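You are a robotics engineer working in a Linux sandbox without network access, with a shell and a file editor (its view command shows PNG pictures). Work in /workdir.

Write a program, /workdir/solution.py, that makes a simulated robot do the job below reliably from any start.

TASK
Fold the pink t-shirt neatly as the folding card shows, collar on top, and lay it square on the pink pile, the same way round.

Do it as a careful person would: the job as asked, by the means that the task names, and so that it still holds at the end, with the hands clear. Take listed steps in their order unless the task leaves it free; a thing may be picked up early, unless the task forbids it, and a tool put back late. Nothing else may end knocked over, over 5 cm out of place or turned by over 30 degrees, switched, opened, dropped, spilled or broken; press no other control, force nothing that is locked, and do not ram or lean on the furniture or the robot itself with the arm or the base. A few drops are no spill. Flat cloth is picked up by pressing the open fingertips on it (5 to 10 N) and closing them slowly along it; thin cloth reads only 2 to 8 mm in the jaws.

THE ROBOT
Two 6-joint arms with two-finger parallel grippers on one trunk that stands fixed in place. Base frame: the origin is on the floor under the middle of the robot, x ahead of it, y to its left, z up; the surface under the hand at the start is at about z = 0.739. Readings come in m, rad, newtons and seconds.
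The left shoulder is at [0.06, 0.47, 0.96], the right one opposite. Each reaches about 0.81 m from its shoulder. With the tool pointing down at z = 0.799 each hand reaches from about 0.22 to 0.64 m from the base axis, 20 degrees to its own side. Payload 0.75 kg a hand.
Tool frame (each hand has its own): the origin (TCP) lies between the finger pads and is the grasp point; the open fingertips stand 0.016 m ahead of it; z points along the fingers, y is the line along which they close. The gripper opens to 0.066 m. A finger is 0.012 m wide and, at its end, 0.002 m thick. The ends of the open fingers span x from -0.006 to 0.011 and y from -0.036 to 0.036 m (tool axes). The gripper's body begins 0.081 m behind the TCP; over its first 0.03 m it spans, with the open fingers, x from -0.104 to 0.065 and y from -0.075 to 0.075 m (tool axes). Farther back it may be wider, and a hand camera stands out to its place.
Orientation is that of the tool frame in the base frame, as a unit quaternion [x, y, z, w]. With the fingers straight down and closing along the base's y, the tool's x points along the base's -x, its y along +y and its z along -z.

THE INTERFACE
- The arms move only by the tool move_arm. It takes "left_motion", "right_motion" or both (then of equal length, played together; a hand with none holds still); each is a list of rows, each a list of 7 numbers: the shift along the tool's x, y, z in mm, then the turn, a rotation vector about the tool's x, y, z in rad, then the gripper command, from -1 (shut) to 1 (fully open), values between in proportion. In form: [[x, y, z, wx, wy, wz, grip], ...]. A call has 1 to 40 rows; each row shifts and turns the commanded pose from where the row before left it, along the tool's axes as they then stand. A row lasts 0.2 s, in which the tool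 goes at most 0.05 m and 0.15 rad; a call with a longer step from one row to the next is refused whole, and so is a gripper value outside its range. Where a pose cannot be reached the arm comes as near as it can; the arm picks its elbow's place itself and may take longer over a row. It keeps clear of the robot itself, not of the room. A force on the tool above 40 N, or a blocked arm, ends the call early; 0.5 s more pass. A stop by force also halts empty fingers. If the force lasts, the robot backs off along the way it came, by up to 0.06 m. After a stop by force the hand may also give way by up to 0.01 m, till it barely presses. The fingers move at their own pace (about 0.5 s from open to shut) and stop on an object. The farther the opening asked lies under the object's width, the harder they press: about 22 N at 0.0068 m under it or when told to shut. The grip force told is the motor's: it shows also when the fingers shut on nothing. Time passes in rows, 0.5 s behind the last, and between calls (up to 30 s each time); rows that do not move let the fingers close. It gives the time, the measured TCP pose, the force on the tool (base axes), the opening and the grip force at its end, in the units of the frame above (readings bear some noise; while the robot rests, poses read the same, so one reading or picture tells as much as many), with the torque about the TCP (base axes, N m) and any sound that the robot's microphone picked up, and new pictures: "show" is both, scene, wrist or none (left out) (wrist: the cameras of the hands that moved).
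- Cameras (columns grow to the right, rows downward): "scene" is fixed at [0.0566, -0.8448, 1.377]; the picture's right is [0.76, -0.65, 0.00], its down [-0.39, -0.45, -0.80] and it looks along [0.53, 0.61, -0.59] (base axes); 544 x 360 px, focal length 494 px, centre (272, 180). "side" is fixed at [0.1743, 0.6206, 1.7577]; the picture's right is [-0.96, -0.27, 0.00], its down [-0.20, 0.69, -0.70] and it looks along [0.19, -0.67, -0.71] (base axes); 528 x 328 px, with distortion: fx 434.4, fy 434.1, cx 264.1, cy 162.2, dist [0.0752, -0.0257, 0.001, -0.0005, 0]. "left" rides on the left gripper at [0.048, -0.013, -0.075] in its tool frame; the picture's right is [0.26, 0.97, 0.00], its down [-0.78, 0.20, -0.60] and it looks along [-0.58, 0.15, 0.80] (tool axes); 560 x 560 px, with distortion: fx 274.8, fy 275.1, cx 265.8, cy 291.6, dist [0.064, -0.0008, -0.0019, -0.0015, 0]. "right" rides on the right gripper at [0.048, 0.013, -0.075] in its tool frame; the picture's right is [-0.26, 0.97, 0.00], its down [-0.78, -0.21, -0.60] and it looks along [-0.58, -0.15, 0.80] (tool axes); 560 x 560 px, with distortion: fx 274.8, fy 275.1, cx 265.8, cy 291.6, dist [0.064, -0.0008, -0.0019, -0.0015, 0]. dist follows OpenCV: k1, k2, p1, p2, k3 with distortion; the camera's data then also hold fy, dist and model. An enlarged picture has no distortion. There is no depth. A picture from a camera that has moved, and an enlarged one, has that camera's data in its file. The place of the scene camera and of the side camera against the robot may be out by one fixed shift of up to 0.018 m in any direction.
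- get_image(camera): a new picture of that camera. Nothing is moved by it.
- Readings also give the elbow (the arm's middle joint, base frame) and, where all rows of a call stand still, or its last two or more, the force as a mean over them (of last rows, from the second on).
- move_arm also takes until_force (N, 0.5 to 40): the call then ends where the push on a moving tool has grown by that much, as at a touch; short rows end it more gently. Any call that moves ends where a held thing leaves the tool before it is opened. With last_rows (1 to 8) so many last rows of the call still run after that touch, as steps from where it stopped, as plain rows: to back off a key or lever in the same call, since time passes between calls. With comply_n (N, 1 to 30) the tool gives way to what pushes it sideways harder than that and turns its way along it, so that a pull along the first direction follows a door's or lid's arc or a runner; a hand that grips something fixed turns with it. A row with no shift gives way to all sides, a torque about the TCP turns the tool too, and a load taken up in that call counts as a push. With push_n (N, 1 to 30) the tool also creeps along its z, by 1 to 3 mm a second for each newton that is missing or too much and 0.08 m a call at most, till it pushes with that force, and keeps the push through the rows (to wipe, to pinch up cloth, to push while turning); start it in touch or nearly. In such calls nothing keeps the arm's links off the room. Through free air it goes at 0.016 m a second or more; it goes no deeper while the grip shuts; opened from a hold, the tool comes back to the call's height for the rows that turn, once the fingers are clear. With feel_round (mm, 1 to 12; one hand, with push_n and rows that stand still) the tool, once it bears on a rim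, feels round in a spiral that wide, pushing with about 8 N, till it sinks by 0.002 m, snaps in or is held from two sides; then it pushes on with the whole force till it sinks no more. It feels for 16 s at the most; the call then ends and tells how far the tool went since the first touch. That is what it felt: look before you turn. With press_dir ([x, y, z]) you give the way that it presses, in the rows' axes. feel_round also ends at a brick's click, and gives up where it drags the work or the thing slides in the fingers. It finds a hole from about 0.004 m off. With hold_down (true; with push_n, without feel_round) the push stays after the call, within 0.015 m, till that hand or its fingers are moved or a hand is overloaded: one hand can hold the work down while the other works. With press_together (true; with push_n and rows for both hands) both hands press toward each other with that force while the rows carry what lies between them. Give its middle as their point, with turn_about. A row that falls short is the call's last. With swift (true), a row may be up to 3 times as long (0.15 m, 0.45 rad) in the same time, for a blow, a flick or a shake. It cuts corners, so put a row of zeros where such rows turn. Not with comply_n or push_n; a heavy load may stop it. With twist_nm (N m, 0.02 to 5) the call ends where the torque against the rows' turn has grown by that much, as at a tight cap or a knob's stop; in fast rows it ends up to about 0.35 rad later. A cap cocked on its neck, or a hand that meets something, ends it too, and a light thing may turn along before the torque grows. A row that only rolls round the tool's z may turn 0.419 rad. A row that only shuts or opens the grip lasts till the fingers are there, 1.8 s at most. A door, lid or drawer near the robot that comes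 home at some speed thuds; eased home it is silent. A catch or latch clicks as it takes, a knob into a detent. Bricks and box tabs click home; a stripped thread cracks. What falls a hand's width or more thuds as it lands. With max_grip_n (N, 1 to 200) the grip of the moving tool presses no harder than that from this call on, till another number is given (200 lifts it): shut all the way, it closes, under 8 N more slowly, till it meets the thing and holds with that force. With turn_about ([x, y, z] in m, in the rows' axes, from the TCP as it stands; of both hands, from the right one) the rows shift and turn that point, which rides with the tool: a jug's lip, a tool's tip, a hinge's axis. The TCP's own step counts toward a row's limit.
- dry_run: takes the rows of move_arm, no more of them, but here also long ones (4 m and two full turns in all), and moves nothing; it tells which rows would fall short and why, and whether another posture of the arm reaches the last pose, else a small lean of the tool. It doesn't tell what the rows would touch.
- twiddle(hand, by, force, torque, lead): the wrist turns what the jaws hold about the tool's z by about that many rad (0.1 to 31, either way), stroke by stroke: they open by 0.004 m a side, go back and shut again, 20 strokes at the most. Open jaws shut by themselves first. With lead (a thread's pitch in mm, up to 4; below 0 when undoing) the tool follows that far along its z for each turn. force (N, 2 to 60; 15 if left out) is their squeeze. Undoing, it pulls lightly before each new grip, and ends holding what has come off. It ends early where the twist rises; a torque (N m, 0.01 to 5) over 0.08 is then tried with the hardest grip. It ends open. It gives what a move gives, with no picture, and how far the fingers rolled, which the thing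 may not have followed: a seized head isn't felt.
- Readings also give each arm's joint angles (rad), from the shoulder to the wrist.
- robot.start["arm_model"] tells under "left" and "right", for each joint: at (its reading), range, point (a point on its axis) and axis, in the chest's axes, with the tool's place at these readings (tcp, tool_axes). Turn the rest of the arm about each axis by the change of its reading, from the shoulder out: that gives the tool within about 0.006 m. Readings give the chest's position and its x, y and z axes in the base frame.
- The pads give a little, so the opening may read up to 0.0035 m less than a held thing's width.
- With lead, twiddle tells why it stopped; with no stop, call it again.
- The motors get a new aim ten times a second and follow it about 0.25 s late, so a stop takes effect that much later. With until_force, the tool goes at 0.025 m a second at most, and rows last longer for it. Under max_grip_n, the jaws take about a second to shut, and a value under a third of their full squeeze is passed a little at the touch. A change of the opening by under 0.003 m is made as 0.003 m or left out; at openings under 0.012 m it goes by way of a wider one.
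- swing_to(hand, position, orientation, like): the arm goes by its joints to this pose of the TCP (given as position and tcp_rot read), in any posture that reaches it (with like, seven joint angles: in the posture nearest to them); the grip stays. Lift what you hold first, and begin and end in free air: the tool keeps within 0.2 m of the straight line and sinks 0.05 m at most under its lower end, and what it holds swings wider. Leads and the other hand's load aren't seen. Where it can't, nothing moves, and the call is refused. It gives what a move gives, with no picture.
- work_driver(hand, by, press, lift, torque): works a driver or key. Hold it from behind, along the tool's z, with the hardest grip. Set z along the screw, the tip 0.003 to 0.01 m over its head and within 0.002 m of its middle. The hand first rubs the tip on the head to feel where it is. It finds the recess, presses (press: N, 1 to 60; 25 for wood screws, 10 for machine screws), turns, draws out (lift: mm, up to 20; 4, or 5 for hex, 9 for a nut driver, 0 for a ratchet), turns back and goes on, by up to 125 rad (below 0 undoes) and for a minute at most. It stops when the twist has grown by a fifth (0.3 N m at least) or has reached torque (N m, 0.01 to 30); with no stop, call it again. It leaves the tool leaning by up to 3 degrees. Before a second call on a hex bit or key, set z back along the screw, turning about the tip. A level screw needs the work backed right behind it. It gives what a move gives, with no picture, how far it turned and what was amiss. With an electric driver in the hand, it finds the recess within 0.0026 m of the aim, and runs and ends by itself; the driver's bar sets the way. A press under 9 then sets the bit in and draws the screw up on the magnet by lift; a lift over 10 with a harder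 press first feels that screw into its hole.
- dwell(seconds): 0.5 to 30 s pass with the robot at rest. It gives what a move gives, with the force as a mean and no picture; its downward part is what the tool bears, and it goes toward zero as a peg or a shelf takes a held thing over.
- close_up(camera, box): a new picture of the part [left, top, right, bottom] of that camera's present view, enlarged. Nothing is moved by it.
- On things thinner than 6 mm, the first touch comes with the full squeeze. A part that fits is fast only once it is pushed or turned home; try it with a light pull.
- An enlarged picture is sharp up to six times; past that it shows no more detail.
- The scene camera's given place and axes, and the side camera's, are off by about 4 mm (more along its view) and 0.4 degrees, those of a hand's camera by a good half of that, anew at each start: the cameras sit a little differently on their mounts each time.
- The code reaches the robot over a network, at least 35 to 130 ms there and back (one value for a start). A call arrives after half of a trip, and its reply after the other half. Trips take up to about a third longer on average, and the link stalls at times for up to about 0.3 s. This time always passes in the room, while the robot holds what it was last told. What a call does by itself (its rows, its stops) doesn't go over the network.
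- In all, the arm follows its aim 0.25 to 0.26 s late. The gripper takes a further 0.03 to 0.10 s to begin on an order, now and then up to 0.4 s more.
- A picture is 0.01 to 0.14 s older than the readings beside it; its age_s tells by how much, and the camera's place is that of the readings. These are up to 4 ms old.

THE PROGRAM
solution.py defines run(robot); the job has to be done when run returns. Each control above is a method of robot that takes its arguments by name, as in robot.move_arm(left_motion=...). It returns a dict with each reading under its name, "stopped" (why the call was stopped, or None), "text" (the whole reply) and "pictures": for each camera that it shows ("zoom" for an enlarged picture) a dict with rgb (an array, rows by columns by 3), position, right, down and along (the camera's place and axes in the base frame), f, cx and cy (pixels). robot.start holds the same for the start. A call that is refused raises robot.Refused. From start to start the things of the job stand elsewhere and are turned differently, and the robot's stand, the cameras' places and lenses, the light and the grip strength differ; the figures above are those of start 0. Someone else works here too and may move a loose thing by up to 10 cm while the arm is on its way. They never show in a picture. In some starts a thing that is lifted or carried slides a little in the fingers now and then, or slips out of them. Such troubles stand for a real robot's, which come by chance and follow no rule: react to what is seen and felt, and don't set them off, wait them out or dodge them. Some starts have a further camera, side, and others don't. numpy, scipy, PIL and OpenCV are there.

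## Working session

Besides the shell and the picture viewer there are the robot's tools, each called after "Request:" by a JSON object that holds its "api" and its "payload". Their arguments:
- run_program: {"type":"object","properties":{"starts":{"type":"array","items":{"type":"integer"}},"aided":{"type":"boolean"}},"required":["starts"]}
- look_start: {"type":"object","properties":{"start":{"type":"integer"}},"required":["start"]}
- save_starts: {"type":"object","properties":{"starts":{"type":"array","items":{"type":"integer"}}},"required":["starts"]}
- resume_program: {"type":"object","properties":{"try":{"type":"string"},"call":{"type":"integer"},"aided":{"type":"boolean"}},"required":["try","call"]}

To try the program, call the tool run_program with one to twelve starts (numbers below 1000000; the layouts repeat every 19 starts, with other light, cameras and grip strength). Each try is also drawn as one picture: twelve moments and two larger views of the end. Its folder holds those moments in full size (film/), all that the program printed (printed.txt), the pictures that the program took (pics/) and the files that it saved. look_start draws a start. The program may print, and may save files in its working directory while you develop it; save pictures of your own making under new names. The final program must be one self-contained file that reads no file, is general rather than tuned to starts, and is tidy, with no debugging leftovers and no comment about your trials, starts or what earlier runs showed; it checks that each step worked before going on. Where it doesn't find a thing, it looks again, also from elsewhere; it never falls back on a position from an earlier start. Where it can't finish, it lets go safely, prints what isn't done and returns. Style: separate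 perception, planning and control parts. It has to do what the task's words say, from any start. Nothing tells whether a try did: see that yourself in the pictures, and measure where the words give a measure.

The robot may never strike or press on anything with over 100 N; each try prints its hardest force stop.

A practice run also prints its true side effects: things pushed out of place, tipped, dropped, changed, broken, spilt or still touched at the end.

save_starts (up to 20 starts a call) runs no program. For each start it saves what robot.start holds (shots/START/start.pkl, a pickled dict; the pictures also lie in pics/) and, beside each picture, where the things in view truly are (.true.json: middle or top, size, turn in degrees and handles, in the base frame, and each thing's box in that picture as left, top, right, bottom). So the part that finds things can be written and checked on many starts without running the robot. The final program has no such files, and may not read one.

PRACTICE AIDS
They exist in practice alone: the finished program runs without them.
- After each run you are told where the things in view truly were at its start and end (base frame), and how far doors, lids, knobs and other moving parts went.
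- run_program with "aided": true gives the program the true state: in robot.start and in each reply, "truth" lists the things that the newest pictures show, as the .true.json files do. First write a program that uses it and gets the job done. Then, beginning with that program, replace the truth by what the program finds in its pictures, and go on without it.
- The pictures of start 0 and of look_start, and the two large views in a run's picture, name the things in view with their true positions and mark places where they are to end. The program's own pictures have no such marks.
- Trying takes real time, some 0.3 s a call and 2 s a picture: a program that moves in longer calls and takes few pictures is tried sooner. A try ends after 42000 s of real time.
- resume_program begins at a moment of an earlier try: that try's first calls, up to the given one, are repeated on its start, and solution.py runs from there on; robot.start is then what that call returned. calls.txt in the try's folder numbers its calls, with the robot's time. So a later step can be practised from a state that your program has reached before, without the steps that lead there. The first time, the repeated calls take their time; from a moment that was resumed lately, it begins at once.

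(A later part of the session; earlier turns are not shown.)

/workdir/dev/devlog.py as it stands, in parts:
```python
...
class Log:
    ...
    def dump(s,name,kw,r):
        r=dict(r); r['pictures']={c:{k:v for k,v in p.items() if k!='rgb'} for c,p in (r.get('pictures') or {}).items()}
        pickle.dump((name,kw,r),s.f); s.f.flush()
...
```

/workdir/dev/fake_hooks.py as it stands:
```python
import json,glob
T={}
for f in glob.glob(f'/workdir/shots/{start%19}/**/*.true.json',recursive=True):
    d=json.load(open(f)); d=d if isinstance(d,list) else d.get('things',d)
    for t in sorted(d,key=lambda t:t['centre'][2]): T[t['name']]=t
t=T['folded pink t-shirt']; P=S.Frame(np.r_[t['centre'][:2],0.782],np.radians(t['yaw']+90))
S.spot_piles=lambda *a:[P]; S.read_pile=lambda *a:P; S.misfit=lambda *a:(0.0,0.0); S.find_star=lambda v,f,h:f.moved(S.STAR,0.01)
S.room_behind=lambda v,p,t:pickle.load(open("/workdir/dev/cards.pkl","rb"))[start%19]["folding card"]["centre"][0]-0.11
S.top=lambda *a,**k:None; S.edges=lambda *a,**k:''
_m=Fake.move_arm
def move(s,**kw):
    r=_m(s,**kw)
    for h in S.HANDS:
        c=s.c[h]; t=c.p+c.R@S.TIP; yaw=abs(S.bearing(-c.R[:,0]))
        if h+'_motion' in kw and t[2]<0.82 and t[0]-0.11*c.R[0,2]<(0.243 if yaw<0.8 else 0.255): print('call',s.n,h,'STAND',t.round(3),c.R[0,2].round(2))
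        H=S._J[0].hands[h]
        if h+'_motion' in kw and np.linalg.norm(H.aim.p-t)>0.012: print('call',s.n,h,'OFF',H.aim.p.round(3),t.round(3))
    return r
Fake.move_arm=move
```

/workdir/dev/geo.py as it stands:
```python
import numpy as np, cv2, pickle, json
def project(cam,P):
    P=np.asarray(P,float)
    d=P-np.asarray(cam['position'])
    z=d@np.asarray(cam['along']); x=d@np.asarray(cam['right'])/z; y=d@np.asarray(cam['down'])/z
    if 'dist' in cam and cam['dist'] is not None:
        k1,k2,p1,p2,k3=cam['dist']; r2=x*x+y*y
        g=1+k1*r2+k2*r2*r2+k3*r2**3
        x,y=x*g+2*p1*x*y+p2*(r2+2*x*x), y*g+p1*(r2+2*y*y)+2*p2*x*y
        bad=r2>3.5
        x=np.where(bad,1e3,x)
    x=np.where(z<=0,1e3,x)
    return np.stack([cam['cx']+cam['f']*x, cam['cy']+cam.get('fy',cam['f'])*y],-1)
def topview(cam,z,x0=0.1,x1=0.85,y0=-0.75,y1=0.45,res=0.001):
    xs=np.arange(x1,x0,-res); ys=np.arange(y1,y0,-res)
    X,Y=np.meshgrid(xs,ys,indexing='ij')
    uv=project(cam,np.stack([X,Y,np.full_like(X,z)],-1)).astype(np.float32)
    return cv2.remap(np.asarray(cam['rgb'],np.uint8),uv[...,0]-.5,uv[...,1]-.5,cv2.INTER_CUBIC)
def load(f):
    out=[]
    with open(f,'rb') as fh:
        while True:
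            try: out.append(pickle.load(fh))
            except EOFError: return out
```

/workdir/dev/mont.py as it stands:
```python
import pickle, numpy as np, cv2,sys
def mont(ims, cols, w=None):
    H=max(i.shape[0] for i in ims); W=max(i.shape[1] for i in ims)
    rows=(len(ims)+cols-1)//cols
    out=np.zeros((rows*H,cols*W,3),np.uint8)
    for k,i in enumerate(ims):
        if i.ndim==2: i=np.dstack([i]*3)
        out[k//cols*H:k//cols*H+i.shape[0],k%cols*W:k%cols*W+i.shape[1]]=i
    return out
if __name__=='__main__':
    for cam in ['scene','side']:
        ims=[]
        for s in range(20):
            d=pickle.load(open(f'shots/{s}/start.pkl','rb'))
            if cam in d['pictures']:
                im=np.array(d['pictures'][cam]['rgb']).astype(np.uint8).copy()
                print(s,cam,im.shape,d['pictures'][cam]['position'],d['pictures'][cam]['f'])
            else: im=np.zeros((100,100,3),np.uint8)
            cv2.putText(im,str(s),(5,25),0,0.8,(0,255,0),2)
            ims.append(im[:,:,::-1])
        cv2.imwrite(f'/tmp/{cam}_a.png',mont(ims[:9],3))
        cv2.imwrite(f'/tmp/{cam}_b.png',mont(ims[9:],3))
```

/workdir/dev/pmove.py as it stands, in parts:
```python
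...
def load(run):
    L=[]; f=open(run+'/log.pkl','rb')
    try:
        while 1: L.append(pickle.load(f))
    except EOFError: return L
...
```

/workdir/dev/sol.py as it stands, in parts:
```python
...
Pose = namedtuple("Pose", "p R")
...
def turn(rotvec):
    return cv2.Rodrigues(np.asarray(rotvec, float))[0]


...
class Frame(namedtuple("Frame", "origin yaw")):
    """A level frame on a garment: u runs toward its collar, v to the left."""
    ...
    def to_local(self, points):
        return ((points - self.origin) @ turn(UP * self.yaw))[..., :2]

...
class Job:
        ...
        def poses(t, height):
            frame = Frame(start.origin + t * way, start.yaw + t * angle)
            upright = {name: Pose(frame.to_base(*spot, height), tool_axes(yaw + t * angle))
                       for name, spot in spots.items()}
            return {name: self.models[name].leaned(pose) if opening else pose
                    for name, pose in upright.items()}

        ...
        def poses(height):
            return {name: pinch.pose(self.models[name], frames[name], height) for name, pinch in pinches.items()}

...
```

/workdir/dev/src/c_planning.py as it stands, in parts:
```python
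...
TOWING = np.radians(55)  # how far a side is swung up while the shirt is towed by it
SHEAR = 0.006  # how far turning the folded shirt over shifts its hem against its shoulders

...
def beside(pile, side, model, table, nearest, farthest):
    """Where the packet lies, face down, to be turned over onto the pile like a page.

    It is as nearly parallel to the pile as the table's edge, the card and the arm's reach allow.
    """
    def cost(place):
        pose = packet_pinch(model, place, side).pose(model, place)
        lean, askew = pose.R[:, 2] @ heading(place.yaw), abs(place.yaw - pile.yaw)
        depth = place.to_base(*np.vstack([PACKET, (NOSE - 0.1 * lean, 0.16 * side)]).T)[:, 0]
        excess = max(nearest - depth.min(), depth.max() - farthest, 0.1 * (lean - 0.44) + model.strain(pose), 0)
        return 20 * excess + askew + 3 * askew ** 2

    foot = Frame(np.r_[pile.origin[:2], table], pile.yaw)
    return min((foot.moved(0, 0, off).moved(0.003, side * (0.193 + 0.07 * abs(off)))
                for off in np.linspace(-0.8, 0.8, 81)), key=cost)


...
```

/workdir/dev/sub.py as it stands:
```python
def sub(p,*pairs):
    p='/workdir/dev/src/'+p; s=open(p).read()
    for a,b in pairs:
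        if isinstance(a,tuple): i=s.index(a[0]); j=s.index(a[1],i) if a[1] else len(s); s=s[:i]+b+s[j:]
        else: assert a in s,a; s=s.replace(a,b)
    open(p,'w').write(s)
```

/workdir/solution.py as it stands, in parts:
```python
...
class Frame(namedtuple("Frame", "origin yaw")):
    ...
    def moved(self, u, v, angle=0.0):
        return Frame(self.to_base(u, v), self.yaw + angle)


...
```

View /tmp/m.png

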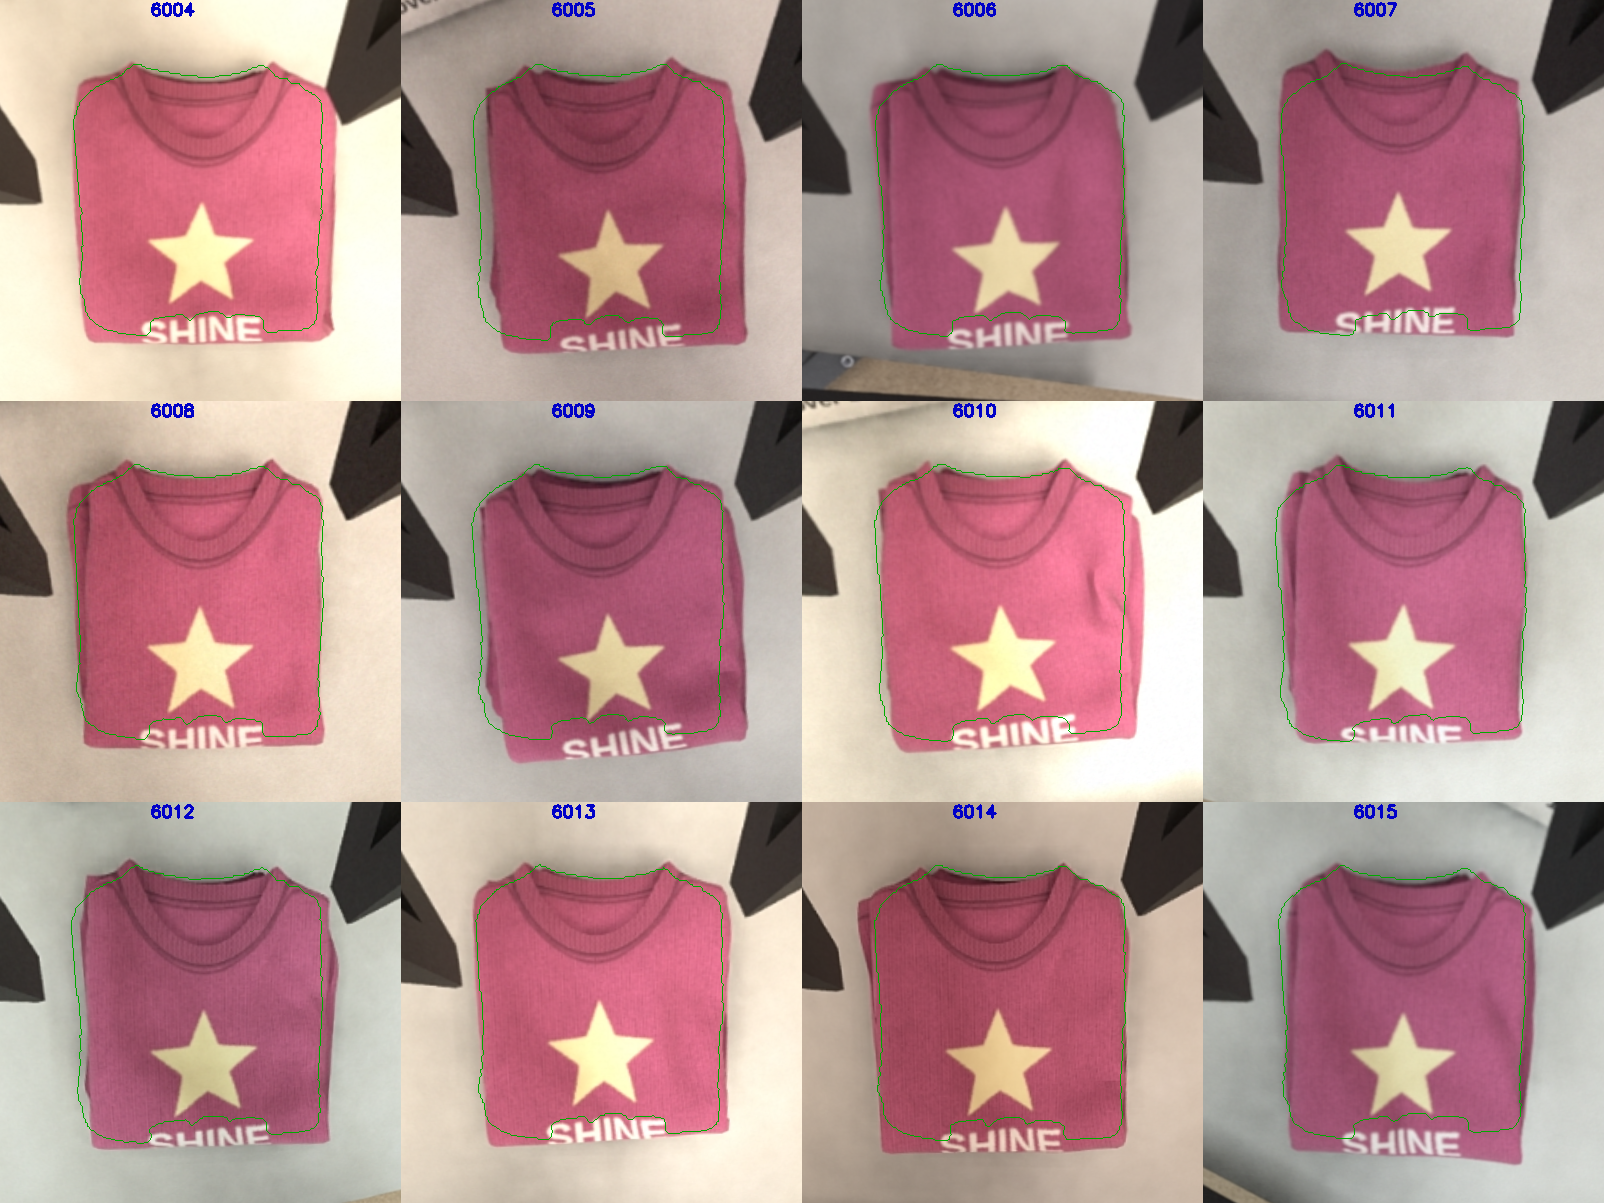

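```bash
cd /workdir && tail -32 runs/040_start6015/calls.txt | cut -c1-220; ls runs/040_start6015/pics | grep png | tail -12; ls runs/040_start6015/film
```

```text
105 136.7 s get_image
106 140.5 s move_arm
107 143.3 s move_arm
108 143.3 s get_image
109 146.3 s move_arm
110 148.4 s move_arm
111 150.2 s move_arm
112 151.8 s move_arm
113 152.6 s move_arm
114 154.2 s move_arm
115 155.0 s move_arm
116 156.5 s move_arm
117 157.7 s move_arm
118 159.2 s move_arm
119 159.3 s get_image
120 160.9 s move_arm
121 161.0 s get_image
122 163.4 s move_arm
123 164.4 s move_arm
124 165.3 s move_arm
125 166.1 s move_arm
126 166.8 s move_arm
127 169.6 s move_arm
128 175.2 s move_arm
129 176.2 s move_arm
130 177.7 s move_arm
131 179.7 s move_arm
132 179.7 s get_image
133 180.5 s move_arm
134 180.6 s get_image
135 181.4 s move_arm
136 183.5 s move_arm
101_right.png
106_left.png
107_right.png
117_left.png
118_right.png
126_left.png
127_right.png
130_right.png
143_right.png
145_right.png
158_right.png
160_right.png
00_0s.png
01_11s.png
02_28s.png
03_40s.png
04_56s.png
05_69s.png
06_86s.png
07_97s.png
08_119s.png
09_137s.png
10_163s.png
11_184s.png
```

View /workdir/runs/040_start6015/film.png

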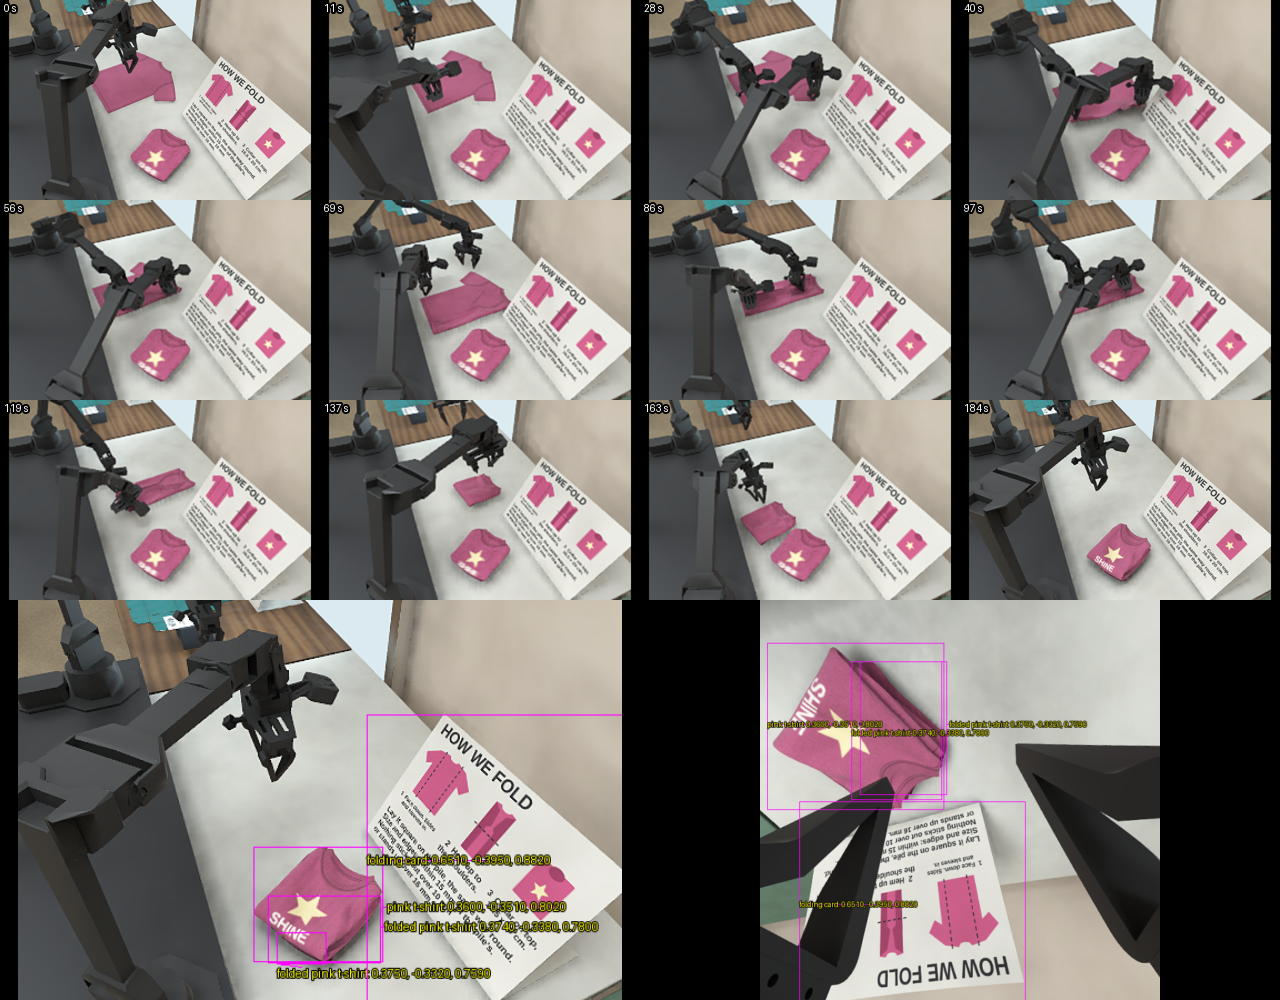

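```bash
cd /workdir && cat dev/ctrack.py; python3 - <<'E'
import cv2,glob,numpy as np
for run in ('040','039'):
    F=sorted(glob.glob(f'/workdir/runs/{run}_start6015/film/*.png'))
    g=[cv2.imread(f,0).astype(np.float32) for f in F]; H,W=g[0].shape
    box=(slice(int(H*.6),int(H*.85)),slice(int(W*.72),int(W*.93)))
    print(run,(H,W),[(f.split('_')[-1][:-4],np.round(cv2.phaseCorrelate(g[0][box].copy(),x[box].copy(),cv2.createHanningWindow(x[box].shape[::-1],cv2.CV_32F))[0],1).tolist()) for f,x in zip(F,g)])
E
```

```text
import sys,glob,numpy as np; sys.path.insert(0,'/workdir/dev')
from geo import load
for run in sorted(glob.glob(f'/workdir/runs/{sys.argv[1]}*')):
    last={}; out={}
    for i,(n,kw,r) in enumerate(load(run+'/log.pkl')):
        for t in r.get('truth') or []:
            if 't-shirt' in t['name']: continue
            k=(round(t['centre'][0]*1000),round(t['centre'][1]*1000),round(t.get('yaw',0)))
            if k!=last.get(t['name']): out.setdefault(t['name'],[]).append((i,k)); last[t['name']]=k
    print(run.split('/')[-1],out)
040 (400, 640) [('0s', [0.5, 0.0]), ('11s', [0.5, -0.0]), ('28s', [0.5, 0.0]), ('40s', [0.5, 0.0]), ('56s', [0.5, 0.0]), ('69s', [3.0, 2.8]), ('86s', [3.1, 2.8]), ('97s', [3.0, 2.8]), ('119s', [3.1, 2.8]), ('137s', [3.4, 2.7]), ('163s', [3.5, 2.7]), ('184s', [3.4, 2.5])]
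039 (400, 640) [('0s', [0.5, 0.0]), ('11s', [0.5, -0.0]), ('28s', [0.5, 0.0]), ('41s', [0.5, 0.0]), ('53s', [0.5, 0.0]), ('66s', [1.1, 0.5]), ('87s', [1.0, 0.5]), ('101s', [1.1, 0.5]), ('114s', [1.0, 0.5]), ('131s', [1.1, 0.5]), ('158s', [1.0, 0.5]), ('179s', [1.1, 0.5])]
```

```bash
cd /workdir && awk '$2>44 && $2<72' runs/040_start6015/calls.txt | tr '\n' ';'; echo; cat dev/cards.py | head -30; cat dev/fake.py | head -70; python3 - <<'E'
import json,glob
seen={}
for f in glob.glob('/workdir/shots/*/pics/*.true.json'):
    s=int(f.split('/')[3]); T=json.load(open(f))
    T=T if isinstance(T,list) else T.get('things',T)
    for t in T:
        if 'card' in t['name']: seen[s]=t
print(len(seen)); 
if seen: print(next(iter(seen.values())))
for s in sorted(seen,key=lambda s:(s%19,s)): print(s%19,s,seen[s]['centre'],seen[s].get('yaw'),end=' | ')
E
```

```text
41 45.4 s move_arm;42 47.1 s move_arm;43 51.0 s move_arm;44 51.1 s get_image;45 51.1 s get_image;46 55.0 s move_arm;47 56.4 s move_arm;48 57.2 s move_arm;49 59.0 s move_arm;50 60.1 s move_arm;51 64.1 s move_arm;52 64.2 s get_image;53 64.2 s get_image;54 69.1 s move_arm;55 69.1 s get_image;56 69.1 s get_image;57 70.2 s move_arm;58 70.9 s move_arm;59 71.7 s move_arm;
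import sys,glob,re,pickle,numpy as np; sys.path.insert(0,'/workdir/dev')
from geo import load
C={}
for f in glob.glob('runs/*/log.pkl'):
    s=int(re.findall(r'start(\d+)',f)[0])%19
    try: L=load(f)
    except Exception: continue
    for e in L:
        r=e[2] if len(e)==3 and isinstance(e[2],dict) else {}
        for t in r.get('truth') or []:
            if t['name']!='pink t-shirt': C.setdefault(s,{}).setdefault(t['name'],t)
pickle.dump(C,open('dev/cards.pkl','wb'))
for s in sorted(C): print(s,{k[:9]:(np.round(np.array(t['centre'][:2])*1000).astype(int).tolist(),t.get('yaw')) for k,t in C[s].items()})
print(C[3])
"""Kinematic stand-in to shake out Python errors before a real try."""
import sys,os,pickle,numpy as np,importlib.util
from scipy.spatial.transform import Rotation as Ro
start=int(sys.argv[1]) if len(sys.argv)>1 else 0
os.makedirs(f'/tmp/fake_start{start}',exist_ok=True); os.chdir(f'/tmp/fake_start{start}')
spec=importlib.util.spec_from_file_location('S','/workdir/solution.py'); S=importlib.util.module_from_spec(spec); spec.loader.exec_module(S)
class Fake:
    class Refused(Exception): pass
    def __init__(s):
        s.start=pickle.load(open(f'/workdir/shots/{start%19}/start.pkl','rb')); s.r=dict(s.start,stopped=None,text='',pictures={})
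        s.m={h:S.ArmModel(s.start,h) for h in S.HANDS}; s.q={h:np.array(s.start[h+'_joint angles'])[s.m[h].used] for h in S.HANDS}
        s.c={h:S.Pose(np.array(s.start[h+'_position']),Ro.from_quat(s.start[h+'_tcp_rot']).as_matrix()) for h in S.HANDS}; s.n=0
    def move_arm(s,**kw):
        s.n+=1
        for h in S.HANDS:
            rows=kw.get(h+'_motion')
            if not rows: continue
            for i,r in enumerate(rows):
                assert np.linalg.norm(r[:3])<=50 and np.linalg.norm(r[3:6])<=.15
                c=s.c[h]; s.c[h]=c=S.Pose(c.p+c.R@r[:3]/1000,c.R@S.turn(r[3:6]))
                q=s.m[h].solve(S.shifted(c,c.R@S.TIP),s.q[h]); miss=np.linalg.norm(s.m[h].forward(q)[0].p-c.p)
                if miss>.002 or np.abs(q-s.q[h]).max()>0.5 or (np.abs(q[:,None]-s.m[h].limits)<0.004).any(): print('call',s.n,h,'row',i,'miss',round(miss,4),q.round(2))
                s.q[h]=q
            z=(c.p+c.R@S.TIP)[2]
            s.r.update({h+'_position':c.p,h+'_tcp_rot':Ro.from_matrix(c.R).as_quat(),h+'_joint angles':np.insert(q,2,0),h+'_opening':max(0.006,(r[6]+1)*.033),h+'_contact_force':[0,0,max(0,(0.742-z)*1700)]})
            n=len(rows)
        s.r['clock']=round(s.r['clock']+0.6+0.2*n,1)
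        return dict(s.r)
    def get_image(s,camera,**k): return {'pictures':{camera:s.start['pictures'][camera]},'stopped':None,'text':''}
    close_up=get_image
    def dry_run(s,**k): return {'stopped':None,'text':'','pictures':{}}
    def dwell(s,**k): return dict(s.r)
S.fit_outline=lambda views,frame,*a,**k:(frame,1.0)
S.Calibration.fit=lambda self,views,shirt:(shirt,1.0)
if os.path.exists('/workdir/dev/fake_hooks.py'): exec(open('/workdir/dev/fake_hooks.py').read())
f=Fake(); S.run(f); print('clock',f.r['clock'],'moves',f.n)
4
{'name': 'folding card', 'centre': [0.686, -0.485, 0.866], 'size': [0.42, 0.193, 0.265], 'yaw': -86.0, 'tilt': 0, 'foot_top_z': [0.734, 0.999], 'box': [-35, 324, -16, 351]}
3 3 [0.686, -0.485, 0.866] -86.0 | 5 5 [0.724, -0.333, 0.873] -100.0 | 6 6 [0.636, -0.406, 0.876] -87.0 | 9 9 [0.701, -0.404, 0.869] -87.0 | 
```

```bash
cd /workdir && python3 - <<'E'
import cv2,sys,glob
sys.path.insert(0,'dev')
from mont import mont
R='runs/040_start6015/'
print([f.split('/')[-1] for f in sorted(glob.glob(R+'pics/*.png'))])
cv2.imwrite('/tmp/m.png',mont([cv2.imread(R+'film/'+f) for f in ('02_28s.png','03_40s.png','04_56s.png','05_69s.png')],2))
E
```

```text
['000_left.png', '000_right.png', '000_scene.png', '000_side.png', '002_left.png', '003_right.png', '005_left.png', '006_right.png', '009_left.png', '010_right.png', '013_left.png', '014_right.png', '016_left.png', '017_right.png', '020_left.png', '021_right.png', '023_right.png', '026_right.png', '028_right.png', '031_right.png', '032_left.png', '046_right.png', '053_left.png', '054_right.png', '063_left.png', '064_right.png', '066_left.png', '067_right.png', '082_left.png', '089_left.png', '090_right.png', '100_left.png', '101_right.png', '106_left.png', '107_right.png', '117_left.png', '118_right.png',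 '126_left.png', '127_right.png', '130_right.png', '143_right.png', '145_right.png', '158_right.png', '160_right.png']
```

View /tmp/m.png

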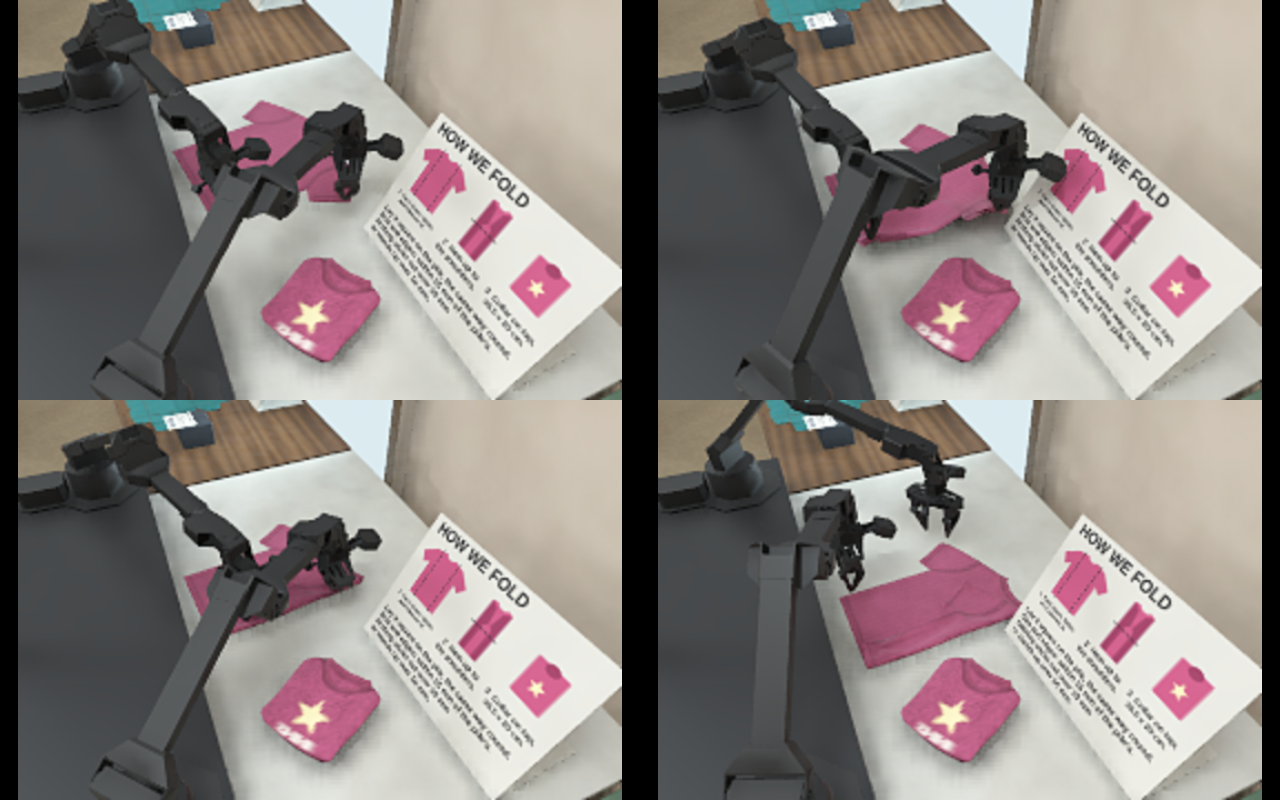

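```bash
cd /workdir && cat dev/fake_hooks.py | head -40; cat > dev/cards2.py <<'E'
import sys,glob,re,pickle,numpy as np; sys.path.insert(0,'/workdir/dev')
from geo import load
C={}
for f in glob.glob('runs/*/log.pkl'):
    s=int(re.findall(r'start(\d+)',f)[0])
    try: L=load(f)
    except Exception: continue
    for e in L:
        r=e[2] if len(e)==3 and isinstance(e[2],dict) else {}
        for t in r.get('truth') or []:
            if t['name']=='folding card':
                c=C.setdefault((s,f.split('/')[1][:3]),[t,t]); c[1]=t
pickle.dump(C,open('dev/cards2.pkl','wb'))
by={}
for (s,run),(a,b) in C.items():
    by.setdefault(s%19,{}).setdefault((round(a['centre'][0]*1000),round(a['centre'][1]*1000),a['yaw']),[]).append((run,s,round(1000*np.linalg.norm(np.subtract(a['centre'],b['centre'])))))
for l in sorted(by): print(l,{k:(len(v),[x for x in v if x[2]>0]) for k,v in by[l].items()})
E
python3 dev/cards2.py
```

```text
import json,glob
T={}
for f in glob.glob(f'/workdir/shots/{start%19}/**/*.true.json',recursive=True):
    d=json.load(open(f)); d=d if isinstance(d,list) else d.get('things',d)
    for t in sorted(d,key=lambda t:t['centre'][2]): T[t['name']]=t
t=T['folded pink t-shirt']; P=S.Frame(np.r_[t['centre'][:2],0.782],np.radians(t['yaw']+90))
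S.spot_piles=lambda *a:[P]; S.read_pile=lambda *a:P; S.misfit=lambda *a:(0.0,0.0); S.find_star=lambda v,f,h:f.moved(S.STAR,0.01)
S.room_behind=lambda v,p,t:pickle.load(open("/workdir/dev/cards.pkl","rb"))[start%19]["folding card"]["centre"][0]-0.11
S.top=lambda *a,**k:None; S.edges=lambda *a,**k:''
_m=Fake.move_arm
def move(s,**kw):
    r=_m(s,**kw)
    for h in S.HANDS:
        c=s.c[h]; t=c.p+c.R@S.TIP; yaw=abs(S.bearing(-c.R[:,0]))
        if h+'_motion' in kw and t[2]<0.82 and t[0]-0.11*c.R[0,2]<(0.243 if yaw<0.8 else 0.255): print('call',s.n,h,'STAND',t.round(3),c.R[0,2].round(2))
        H=S._J[0].hands[h]
        if h+'_motion' in kw and np.linalg.norm(H.aim.p-t)>0.012: print('call',s.n,h,'OFF',H.aim.p.round(3),t.round(3))
    return r
Fake.move_arm=move
0 {(712, -442, -99.0): (5, []), (713, -442, -99.0): (2, [])}
1 {(776, -366, -89.0): (15, [])}
2 {(678, -627, -96.0): (7, [])}
3 {(686, -485, -86.0): (5, [])}
4 {(712, -526, -89.0): (7, []), (712, -526, -88.0): (1, [])}
5 {(724, -333, -100.0): (15, []), (774, -382, -100.0): (1, [])}
6 {(636, -406, -87.0): (5, [('020', 6, 8)])}
7 {(720, -485, -84.0): (5, []), (770, -434, -84.0): (2, [])}
8 {(742, -422, -70.0): (8, [])}
9 {(701, -404, -87.0): (18, [])}
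10 {(698, -460, -88.0): (4, [])}
11 {(649, -389, -86.0): (11, [('020', 11, 15), ('034', 3013, 1), ('038', 5046, 1), ('007', 11, 7)])}
12 {(751, -365, -88.0): (5, [])}
13 {(684, -601, -91.0): (3, []), (684, -602, -92.0): (4, [])}
14 {(660, -445, -95.0): (3, [])}
15 {(776, -556, -92.0): (12, [])}
16 {(829, -410, -98.0): (1, []), (784, -464, -98.0): (3, [])}
17 {(724, -493, -93.0): (7, []), (674, -442, -93.0): (1, [])}
18 {(717, -481, -101.0): (5, [])}
```

```bash
cd /workdir && cat > dev/cclear.py <<'E'
import sys,glob,re,pickle,numpy as np; sys.path.insert(0,'/workdir/dev')
from geo import load
from sol import *
C=pickle.load(open('/workdir/dev/cards2.pkl','rb'))
G=np.array([(x,y,z) for x in np.linspace(-.104,-.05,4) for y in (-.022,0,.022) for z in (-.081,-.1,-.125)]+[(x,y,z) for x in (-.025,.025) for y in np.linspace(-.075,.075,7) for z in (-.081,-.11)]+[(0,y,z) for y in (-.02,.02) for z in (.016,-.03,-.06)])
lab=['nose']*36+['rail']*28+['fing']*6
def dist(P,t):
    f=Frame(np.r_[t['centre'][:2],t['foot_top_z'][0]],np.radians(t['yaw']+90)); u,v=f.to_local(P).T; z=P[:,2]-f.origin[2]
    s=(u+.0965)*.451+z*.892; n=-(u+.0965)*.892+z*.451
    d=np.stack([np.maximum(np.abs(v)-.21,-1),s-.297,n]); return np.where((d>0).any(0),np.linalg.norm(np.maximum(d,0),axis=0),d.max(0))
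for run in sorted((r for p in sys.argv[1].split(',') for r in glob.glob(f'/workdir/runs/{p}*')),key=lambda r:int(r.split('start')[1])%19):
    s=int(run.split('start')[1]); key=(s,run.split('/')[-1][:3])
    if key not in C: continue
    t=C[key][0]; out=[]; last=None
    for i,(n,kw,r) in enumerate(load(run+'/log.pkl')):
        if 'right_position' not in r: continue
        now=Pose(np.array(r['right_position']),Rotation.from_quat(r['right_tcp_rot']).as_matrix()); poses=[now]
        if last is not None and 'right_motion' in kw:
            c=last
            for row in kw['right_motion']: c=Pose(c.p+c.R@row[:3]/1000,c.R@turn(row[3:6])); poses.append(c)
            D=np.array([dist(c.p+G@c.R.T,t) for c in poses]); k,j=np.unravel_index(D.argmin(),D.shape)
            if D.min()<0.022: out.append(f"{i}:{D.min()*1000:.0f}{lab[j][0]}@{poses[k].p[0]*1000:.0f},{poses[k].p[1]*1000:.0f},{(poses[k].p[2]-t['foot_top_z'][0])*1000:.0f}")
        last=now
    print(s%19,run[-13:],' '.join(out))
E
python3 dev/cclear.py 034,036,038
```

```text
0 034_start3002 
0 036_start5016 
1 034_start1008 
1 036_start5017 
1 036_start5036 
1 038_start5036 
1 038_start5055 
1 038_start5017 
2 034_start3004 
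2 036_start5018 
4 034_start3006 
4 036_start5020 
4 038_start5039 
5 034_start2019 
5 034_start3007 
5 036_start5021 
5 038_start5040 
7 034_start2002 
7 038_start5023 
8 034_start3010 33:-7n@569,-200,89 34:15n@575,-155,109
8 036_start5024 30:21n@540,-138,18 34:-3n@574,-193,94 35:14n@575,-152,104
8 038_start5043 34:-6n@572,-197,85 35:12n@577,-152,104 47:15r@604,-151,39
11 034_start3013 25:11n@521,-109,78 28:11n@527,-96,30 29:14n@533,-91,34 30:13n@532,-92,18 31:16n@535,-88,23 32:22n@542,-78,56 33:-5n@522,-157,84 34:-1n@522,-154,92 48:-2n@536,-149,26 49:-1n@529,-150,65 50:9n@518,-152,73 94:9n@561,-63,32 96:4n@569,-64,31 97:-10n@595,-64,46
11 036_start5027 25:9n@520,-111,83 28:14n@526,-94,33 29:13n@532,-94,37 30:13n@534,-94,37 31:13n@531,-95,22 32:13n@535,-94,18 34:15n@539,-90,23 35:21n@543,-80,56 36:-3n@520,-156,87 37:0n@521,-152,96 49:4n@544,-144,29 50:5n@536,-146,67 51:14n@524,-149,75 96:9n@558,-54,31 98:4n@568,-53,34 99:-1n@594,-53,48
11 038_start5046 25:7n@523,-113,82 28:13n@527,-96,34 29:12n@532,-94,40 30:13n@533,-93,39 31:12n@533,-94,18 32:12n@533,-94,18 33:12n@533,-94,18 34:15n@536,-90,23 35:21n@543,-79,57 36:-1n@521,-156,90 37:0n@522,-152,98 48:-3n@544,-152,30 49:-1n@540,-152,72 50:9n@529,-153,80 97:6n@563,-59,34 99:2n@569,-61,35 100:-8n@595,-60,49
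12 038_start5028 54:17n@589,-157,22
13 034_start2008 
13 036_start5029 
15 038_start5031 
16 034_start3018 
16 036_start5032 
17 036_start5033 42:21n@549,-134,13 43:22n@549,-133,16 45:22n@549,-133,16 48:3n@566,-202,87
17 038_start5052 
18 034_start3020 137:10n@497,-511,78
18 036_start5034 147:11n@496,-506,77
18 038_start5053 
```

```bash
cd /workdir && python3 - <<'E'
import sys; sys.path.insert(0,'dev')
from sub import sub
sub('c_planning.py',('SHEAR = 0.006','SHEAR = 0.004'),('.moved(0.003, side * (0.193','.moved(0.005, side * (0.193'))
E
dev/build.sh && diff solution.py dev/solution_039.py; awk 'length>120' solution.py; python3 -c "import solution"
```

```text
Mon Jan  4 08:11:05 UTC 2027
579d578
< SHEAR = 0.004  # how far turning the folded shirt over shifts its hem against its shoulders
715c714
<     return min((foot.moved(0, 0, off).moved(0.005, side * (0.193 + 0.07 * abs(off)))
---
>     return min((foot.moved(0, 0, off).moved(0.003, side * (0.193 + 0.07 * abs(off)))
1165d1163
<         ends = hem_poses(self.shirt.moved(0, SHEAR * SIDE[self.pile_hand]), 0.372, 0.017, apart + 0.008, 1.75)
1167c1165,1166
<                                 for t in np.linspace(0, 1, 10)[1:]] for name, end in ends.items()})
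---
>                                 for t in np.linspace(0, 1, 10)[1:]]
>                          for name, end in hem_poses(self.shirt, 0.372, 0.017, apart + 0.008, 1.75).items()})
```

Request:
{"api": "run_program", "payload": {"starts": [7023,7024,7025,7026,7027,7028,7029,7030,7031,7032,7033,7034], "aided": false}}

```text
start 7023: the program ran to its end; ended at 201 s after 145 calls; force stops 0; side effects: none; picture: runs/041_start7023/film.png
truly, at the start (base frame, m): pink t-shirt middle [0.465, 0.091, 0.745], its own corners (two of the hem, then the upper outer ends) [[0.286, -0.089, 0.744], [0.239, 0.208, 0.745], [0.529, 0.334, 0.745], [0.6, -0.121, 0.745]], the middle of its top edge [0.643, 0.119, 0.744], 100% lying open; folded pink t-shirt middle [0.405, -0.286, 0.773], turned -89.0 degrees; folded pink t-shirt middle [0.41, -0.281, 0.752], turned -92.0 degrees
truly, at the end (base frame, m): pink t-shirt middle [0.391, -0.288, 0.795], its own corners (two of the hem, then the upper outer ends) [[0.486, -0.254, 0.796], [0.482, -0.33, 0.791], [0.422, -0.242, 0.796], [0.397, -0.335, 0.799]], the middle of its top edge [0.489, -0.285, 0.791], 27% lying open; folded pink t-shirt middle [0.405, -0.286, 0.773], turned -89.0 degrees; folded pink t-shirt middle [0.41, -0.281, 0.752], turned -92.0 degrees
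Done: the shirt is folded and lies square on the pile.

start 7024: the program ran to its end; ended at 227 s after 151 calls; force stops 0; side effects: none; picture: runs/041_start7024/film.png
truly, at the start (base frame, m): pink t-shirt middle [0.405, -0.123, 0.736], its own corners (two of the hem, then the upper outer ends) [[0.182, -0.243, 0.735], [0.223, 0.055, 0.736], [0.537, 0.092, 0.736], [0.474, -0.364, 0.736]], the middle of its top edge [0.584, -0.147, 0.735], 100% lying open; folded pink t-shirt middle [0.34, -0.482, 0.764], turned -109.0 degrees; folded pink t-shirt middle [0.344, -0.479, 0.743], turned -112.0 degrees; folding card middle [0.684, -0.602, 0.866], turned -92.0 degrees
truly, at the end (base frame, m): pink t-shirt middle [0.328, -0.481, 0.785], its own corners (two of the hem, then the upper outer ends) [[0.433, -0.471, 0.781], [0.399, -0.548, 0.779], [0.371, -0.446, 0.784], [0.326, -0.523, 0.787]], the middle of its top edge [0.422, -0.509, 0.781], 28% lying open; folded pink t-shirt middle [0.34, -0.482, 0.764], turned -109.0 degrees; folded pink t-shirt middle [0.344, -0.479, 0.743], turned -112.0 degrees
Done: the shirt is folded and lies square on the pile.

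start 7025: the program ran to its end; ended at 220 s after 161 calls; force stops 0; side effects: none; picture: runs/041_start7025/film.png
truly, at the start (base frame, m): pink t-shirt middle [0.431, -0.045, 0.732], its own corners (two of the hem, then the upper outer ends) [[0.232, -0.204, 0.732], [0.22, 0.097, 0.733], [0.522, 0.189, 0.733], [0.541, -0.271, 0.733]], the middle of its top edge [0.611, -0.038, 0.732], 100% lying open; folded pink t-shirt middle [0.388, -0.437, 0.761], turned -74.0 degrees; folded pink t-shirt middle [0.391, -0.427, 0.74], turned -76.0 degrees
truly, at the end (base frame, m): pink t-shirt middle [0.377, -0.443, 0.784], its own corners (two of the hem, then the upper outer ends) [[0.457, -0.372, 0.78], [0.474, -0.445, 0.779], [0.392, -0.39, 0.783], [0.4, -0.487, 0.784]], the middle of its top edge [0.47, -0.411, 0.776], 27% lying open; folded pink t-shirt middle [0.388, -0.437, 0.761], turned -74.0 degrees; folded pink t-shirt middle [0.391, -0.427, 0.74], turned -76.0 degrees
Done: the shirt is folded and lies square on the pile.

start 7026: the program ran to its end; ended at 226 s after 155 calls; force stops 0; side effects: none; picture: runs/041_start7026/film.png
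truly, at the start (base frame, m): pink t-shirt middle [0.415, -0.084, 0.745], its own corners (two of the hem, then the upper outer ends) [[0.203, -0.225, 0.744], [0.217, 0.076, 0.745], [0.527, 0.141, 0.745], [0.505, -0.319, 0.745]], the middle of its top edge [0.595, -0.092, 0.744], 100% lying open; folded pink t-shirt middle [0.409, -0.549, 0.773], turned -123.0 degrees
truly, at the end (base frame, m): pink t-shirt middle [0.403, -0.542, 0.795], its own corners (two of the hem, then the upper outer ends) [[0.506, -0.573, 0.792], [0.454, -0.627, 0.789], [0.452, -0.518, 0.792], [0.394, -0.568, 0.794]], the middle of its top edge [0.479, -0.599, 0.794], 27% lying open; folded pink t-shirt middle [0.407, -0.552, 0.773], turned -123.0 degrees
Done: the shirt is folded and lies square on the pile.

start 7027: the program ran to its end; ended at 206 s after 146 calls; force stops 0; side effects: none; picture: runs/041_start7027/film.png
truly, at the start (base frame, m): pink t-shirt middle [0.463, -0.007, 0.743], its own corners (two of the hem, then the upper outer ends) [[0.257, -0.155, 0.742], [0.26, 0.146, 0.743], [0.567, 0.222, 0.744], [0.562, -0.238, 0.744]], the middle of its top edge [0.643, -0.009, 0.742], 100% lying open; folded pink t-shirt middle [0.453, -0.518, 0.771], turned -65.0 degrees; folded pink t-shirt middle [0.454, -0.507, 0.751], turned -67.0 degrees
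truly, at the end (base frame, m): pink t-shirt middle [0.448, -0.523, 0.794], its own corners (two of the hem, then the upper outer ends) [[0.525, -0.441, 0.79], [0.552, -0.519, 0.794], [0.451, -0.468, 0.791], [0.48, -0.565, 0.801]], the middle of its top edge [0.533, -0.481, 0.793], 27% lying open; folded pink t-shirt middle [0.455, -0.52, 0.771], turned -64.0 degrees; folded pink t-shirt middle [0.456, -0.509, 0.751], turned -67.0 degrees
Done: the shirt is folded and lies square on the pile.

start 7028: the program ran to its end; ended at 225 s after 152 calls; force stops 0; side effects: none; picture: runs/041_start7028/film.png
truly, at the start (base frame, m): pink t-shirt middle [0.459, -0.018, 0.746], its own corners (two of the hem, then the upper outer ends) [[0.25, -0.163, 0.745], [0.258, 0.138, 0.746], [0.566, 0.209, 0.746], [0.554, -0.251, 0.746]], the middle of its top edge [0.639, -0.023, 0.745], 100% lying open; folded pink t-shirt middle [0.363, -0.337, 0.774], turned -109.0 degrees; folded pink t-shirt middle [0.367, -0.335, 0.753], turned -112.0 degrees
truly, at the end (base frame, m): pink t-shirt middle [0.35, -0.34, 0.796], its own corners (two of the hem, then the upper outer ends) [[0.451, -0.329, 0.794], [0.419, -0.4, 0.791], [0.394, -0.307, 0.799], [0.36, -0.374, 0.794]], the middle of its top edge [0.445, -0.367, 0.789], 28% lying open; folded pink t-shirt middle [0.363, -0.338, 0.774], turned -109.0 degrees; folded pink t-shirt middle [0.367, -0.335, 0.753], turned -112.0 degrees
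Done: the shirt is folded and lies square on the pile.

start 7029: the program ran to its end; ended at 217 s after 156 calls; force stops 0; side effects: none; picture: runs/041_start7029/film.png
truly, at the start (base frame, m): pink t-shirt middle [0.42, -0.037, 0.735], its own corners (two of the hem, then the upper outer ends) [[0.243, -0.22, 0.734], [0.193, 0.077, 0.735], [0.481, 0.207, 0.736], [0.558, -0.247, 0.736]], the middle of its top edge [0.597, -0.006, 0.734], 100% lying open; folded pink t-shirt middle [0.416, -0.387, 0.763], turned -61.0 degrees; folded pink t-shirt middle [0.417, -0.378, 0.743], turned -63.0 degrees
truly, at the end (base frame, m): pink t-shirt middle [0.409, -0.393, 0.786], its own corners (two of the hem, then the upper outer ends) [[0.472, -0.304, 0.782], [0.505, -0.378, 0.777], [0.404, -0.336, 0.786], [0.445, -0.412, 0.786]], the middle of its top edge [0.488, -0.343, 0.783], 27% lying open; folded pink t-shirt middle [0.416, -0.387, 0.763], turned -61.0 degrees; folded pink t-shirt middle [0.417, -0.378, 0.743], turned -63.0 degrees
Done: the shirt is folded and lies square on the pile.

start 7030: the program ran to its end; ended at 216 s after 150 calls; force stops 0; side effects: none; picture: runs/041_start7030/film.png
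truly, at the start (base frame, m): pink t-shirt middle [0.481, 0.065, 0.733], its own corners (two of the hem, then the upper outer ends) [[0.246, -0.031, 0.732], [0.32, 0.261, 0.733], [0.636, 0.263, 0.733], [0.523, -0.183, 0.733]], the middle of its top edge [0.656, 0.02, 0.732], 100% lying open; folded pink t-shirt middle [0.414, -0.42, 0.761], turned -107.0 degrees; folded pink t-shirt middle [0.418, -0.417, 0.74], turned -109.0 degrees
truly, at the end (base frame, m): pink t-shirt middle [0.406, -0.409, 0.785], its own corners (two of the hem, then the upper outer ends) [[0.502, -0.404, 0.78], [0.477, -0.472, 0.779], [0.451, -0.368, 0.787], [0.418, -0.459, 0.793]], the middle of its top edge [0.498, -0.443, 0.774], 27% lying open; folded pink t-shirt middle [0.414, -0.421, 0.761], turned -107.0 degrees; folded pink t-shirt middle [0.418, -0.418, 0.74], turned -109.0 degrees
Done: the shirt is folded and lies square on the pile.

start 7031: the program ran to its end; ended at 206 s after 142 calls; force stops 0; side effects: none; picture: runs/041_start7031/film.png
truly, at the start (base frame, m): pink t-shirt middle [0.425, 0.074, 0.74], its own corners (two of the hem, then the upper outer ends) [[0.234, -0.094, 0.74], [0.208, 0.206, 0.74], [0.506, 0.312, 0.741], [0.546, -0.147, 0.741]], the middle of its top edge [0.604, 0.09, 0.74], 100% lying open
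truly, at the end (base frame, m): pink t-shirt middle [0.488, -0.384, 0.79], its own corners (two of the hem, then the upper outer ends) [[0.594, -0.372, 0.785], [0.562, -0.445, 0.792], [0.534, -0.349, 0.788], [0.486, -0.425, 0.791]], the middle of its top edge [0.581, -0.406, 0.787], 27% lying open; folded pink t-shirt middle [0.495, -0.398, 0.769], turned -110.0 degrees; folded pink t-shirt middle [0.498, -0.39, 0.748], turned -112.0 degrees
Done: the shirt is folded and lies square on the pile.

start 7032: the program ran to its end; ended at 230 s after 154 calls; force stops 0; side effects: none; picture: runs/041_start7032/film.png
truly, at the start (base frame, m): pink t-shirt middle [0.454, -0.11, 0.733], its own corners (two of the hem, then the upper outer ends) [[0.257, -0.27, 0.732], [0.242, 0.03, 0.733], [0.544, 0.125, 0.734], [0.567, -0.335, 0.734]], the middle of its top edge [0.634, -0.101, 0.732], 100% lying open; folded pink t-shirt middle [0.327, -0.517, 0.761], turned -87.0 degrees; folded pink t-shirt middle [0.332, -0.508, 0.741], turned -89.0 degrees
truly, at the end (base frame, m): pink t-shirt middle [0.315, -0.521, 0.783], its own corners (two of the hem, then the upper outer ends) [[0.408, -0.47, 0.78], [0.403, -0.55, 0.78], [0.342, -0.47, 0.781], [0.341, -0.559, 0.786]], the middle of its top edge [0.413, -0.51, 0.776], 28% lying open; folded pink t-shirt middle [0.327, -0.517, 0.761], turned -87.0 degrees; folded pink t-shirt middle [0.332, -0.508, 0.741], turned -89.0 degrees
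Done: the shirt is folded and lies square on the pile.

start 7033: the program ran to its end; ended at 253 s after 170 calls; force stops 0; side effects: none; picture: runs/041_start7033/film.png
truly, at the start (base frame, m): pink t-shirt middle [0.426, -0.112, 0.738], its own corners (two of the hem, then the upper outer ends) [[0.205, -0.238, 0.738], [0.239, 0.061, 0.738], [0.552, 0.105, 0.739], [0.5, -0.352, 0.739]], the middle of its top edge [0.605, -0.132, 0.738], 100% lying open
truly, at the end (base frame, m): pink t-shirt middle [0.37, -0.545, 0.788], its own corners (two of the hem, then the upper outer ends) [[0.459, -0.491, 0.782], [0.463, -0.561, 0.786], [0.392, -0.493, 0.786], [0.387, -0.587, 0.789]], the middle of its top edge [0.465, -0.525, 0.781], 28% lying open; folded pink t-shirt middle [0.382, -0.544, 0.766], turned -83.0 degrees; folded pink t-shirt middle [0.387, -0.535, 0.746], turned -86.0 degrees
Done: the shirt is folded and lies square on the pile.

start 7034: the program ran to its end; ended at 205 s after 140 calls; force stops 0; side effects: none; picture: runs/041_start7034/film.png
truly, at the start (base frame, m): pink t-shirt middle [0.452, -0.059, 0.751], its own corners (two of the hem, then the upper outer ends) [[0.246, -0.208, 0.751], [0.248, 0.093, 0.751], [0.555, 0.17, 0.752], [0.551, -0.29, 0.752]], the middle of its top edge [0.632, -0.06, 0.751], 100% lying open; folded pink t-shirt middle [0.405, -0.519, 0.779], turned -111.0 degrees; folded pink t-shirt middle [0.409, -0.517, 0.759], turned -114.0 degrees
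truly, at the end (base frame, m): pink t-shirt middle [0.397, -0.519, 0.801], its own corners (two of the hem, then the upper outer ends) [[0.502, -0.508, 0.802], [0.468, -0.581, 0.798], [0.439, -0.484, 0.799], [0.404, -0.56, 0.802]], the middle of its top edge [0.489, -0.551, 0.793], 29% lying open; folded pink t-shirt middle [0.405, -0.519, 0.779], turned -111.0 degrees; folded pink t-shirt middle [0.409, -0.517, 0.759], turned -114.0 degrees
Done: the shirt is folded and lies square on the pile.
```

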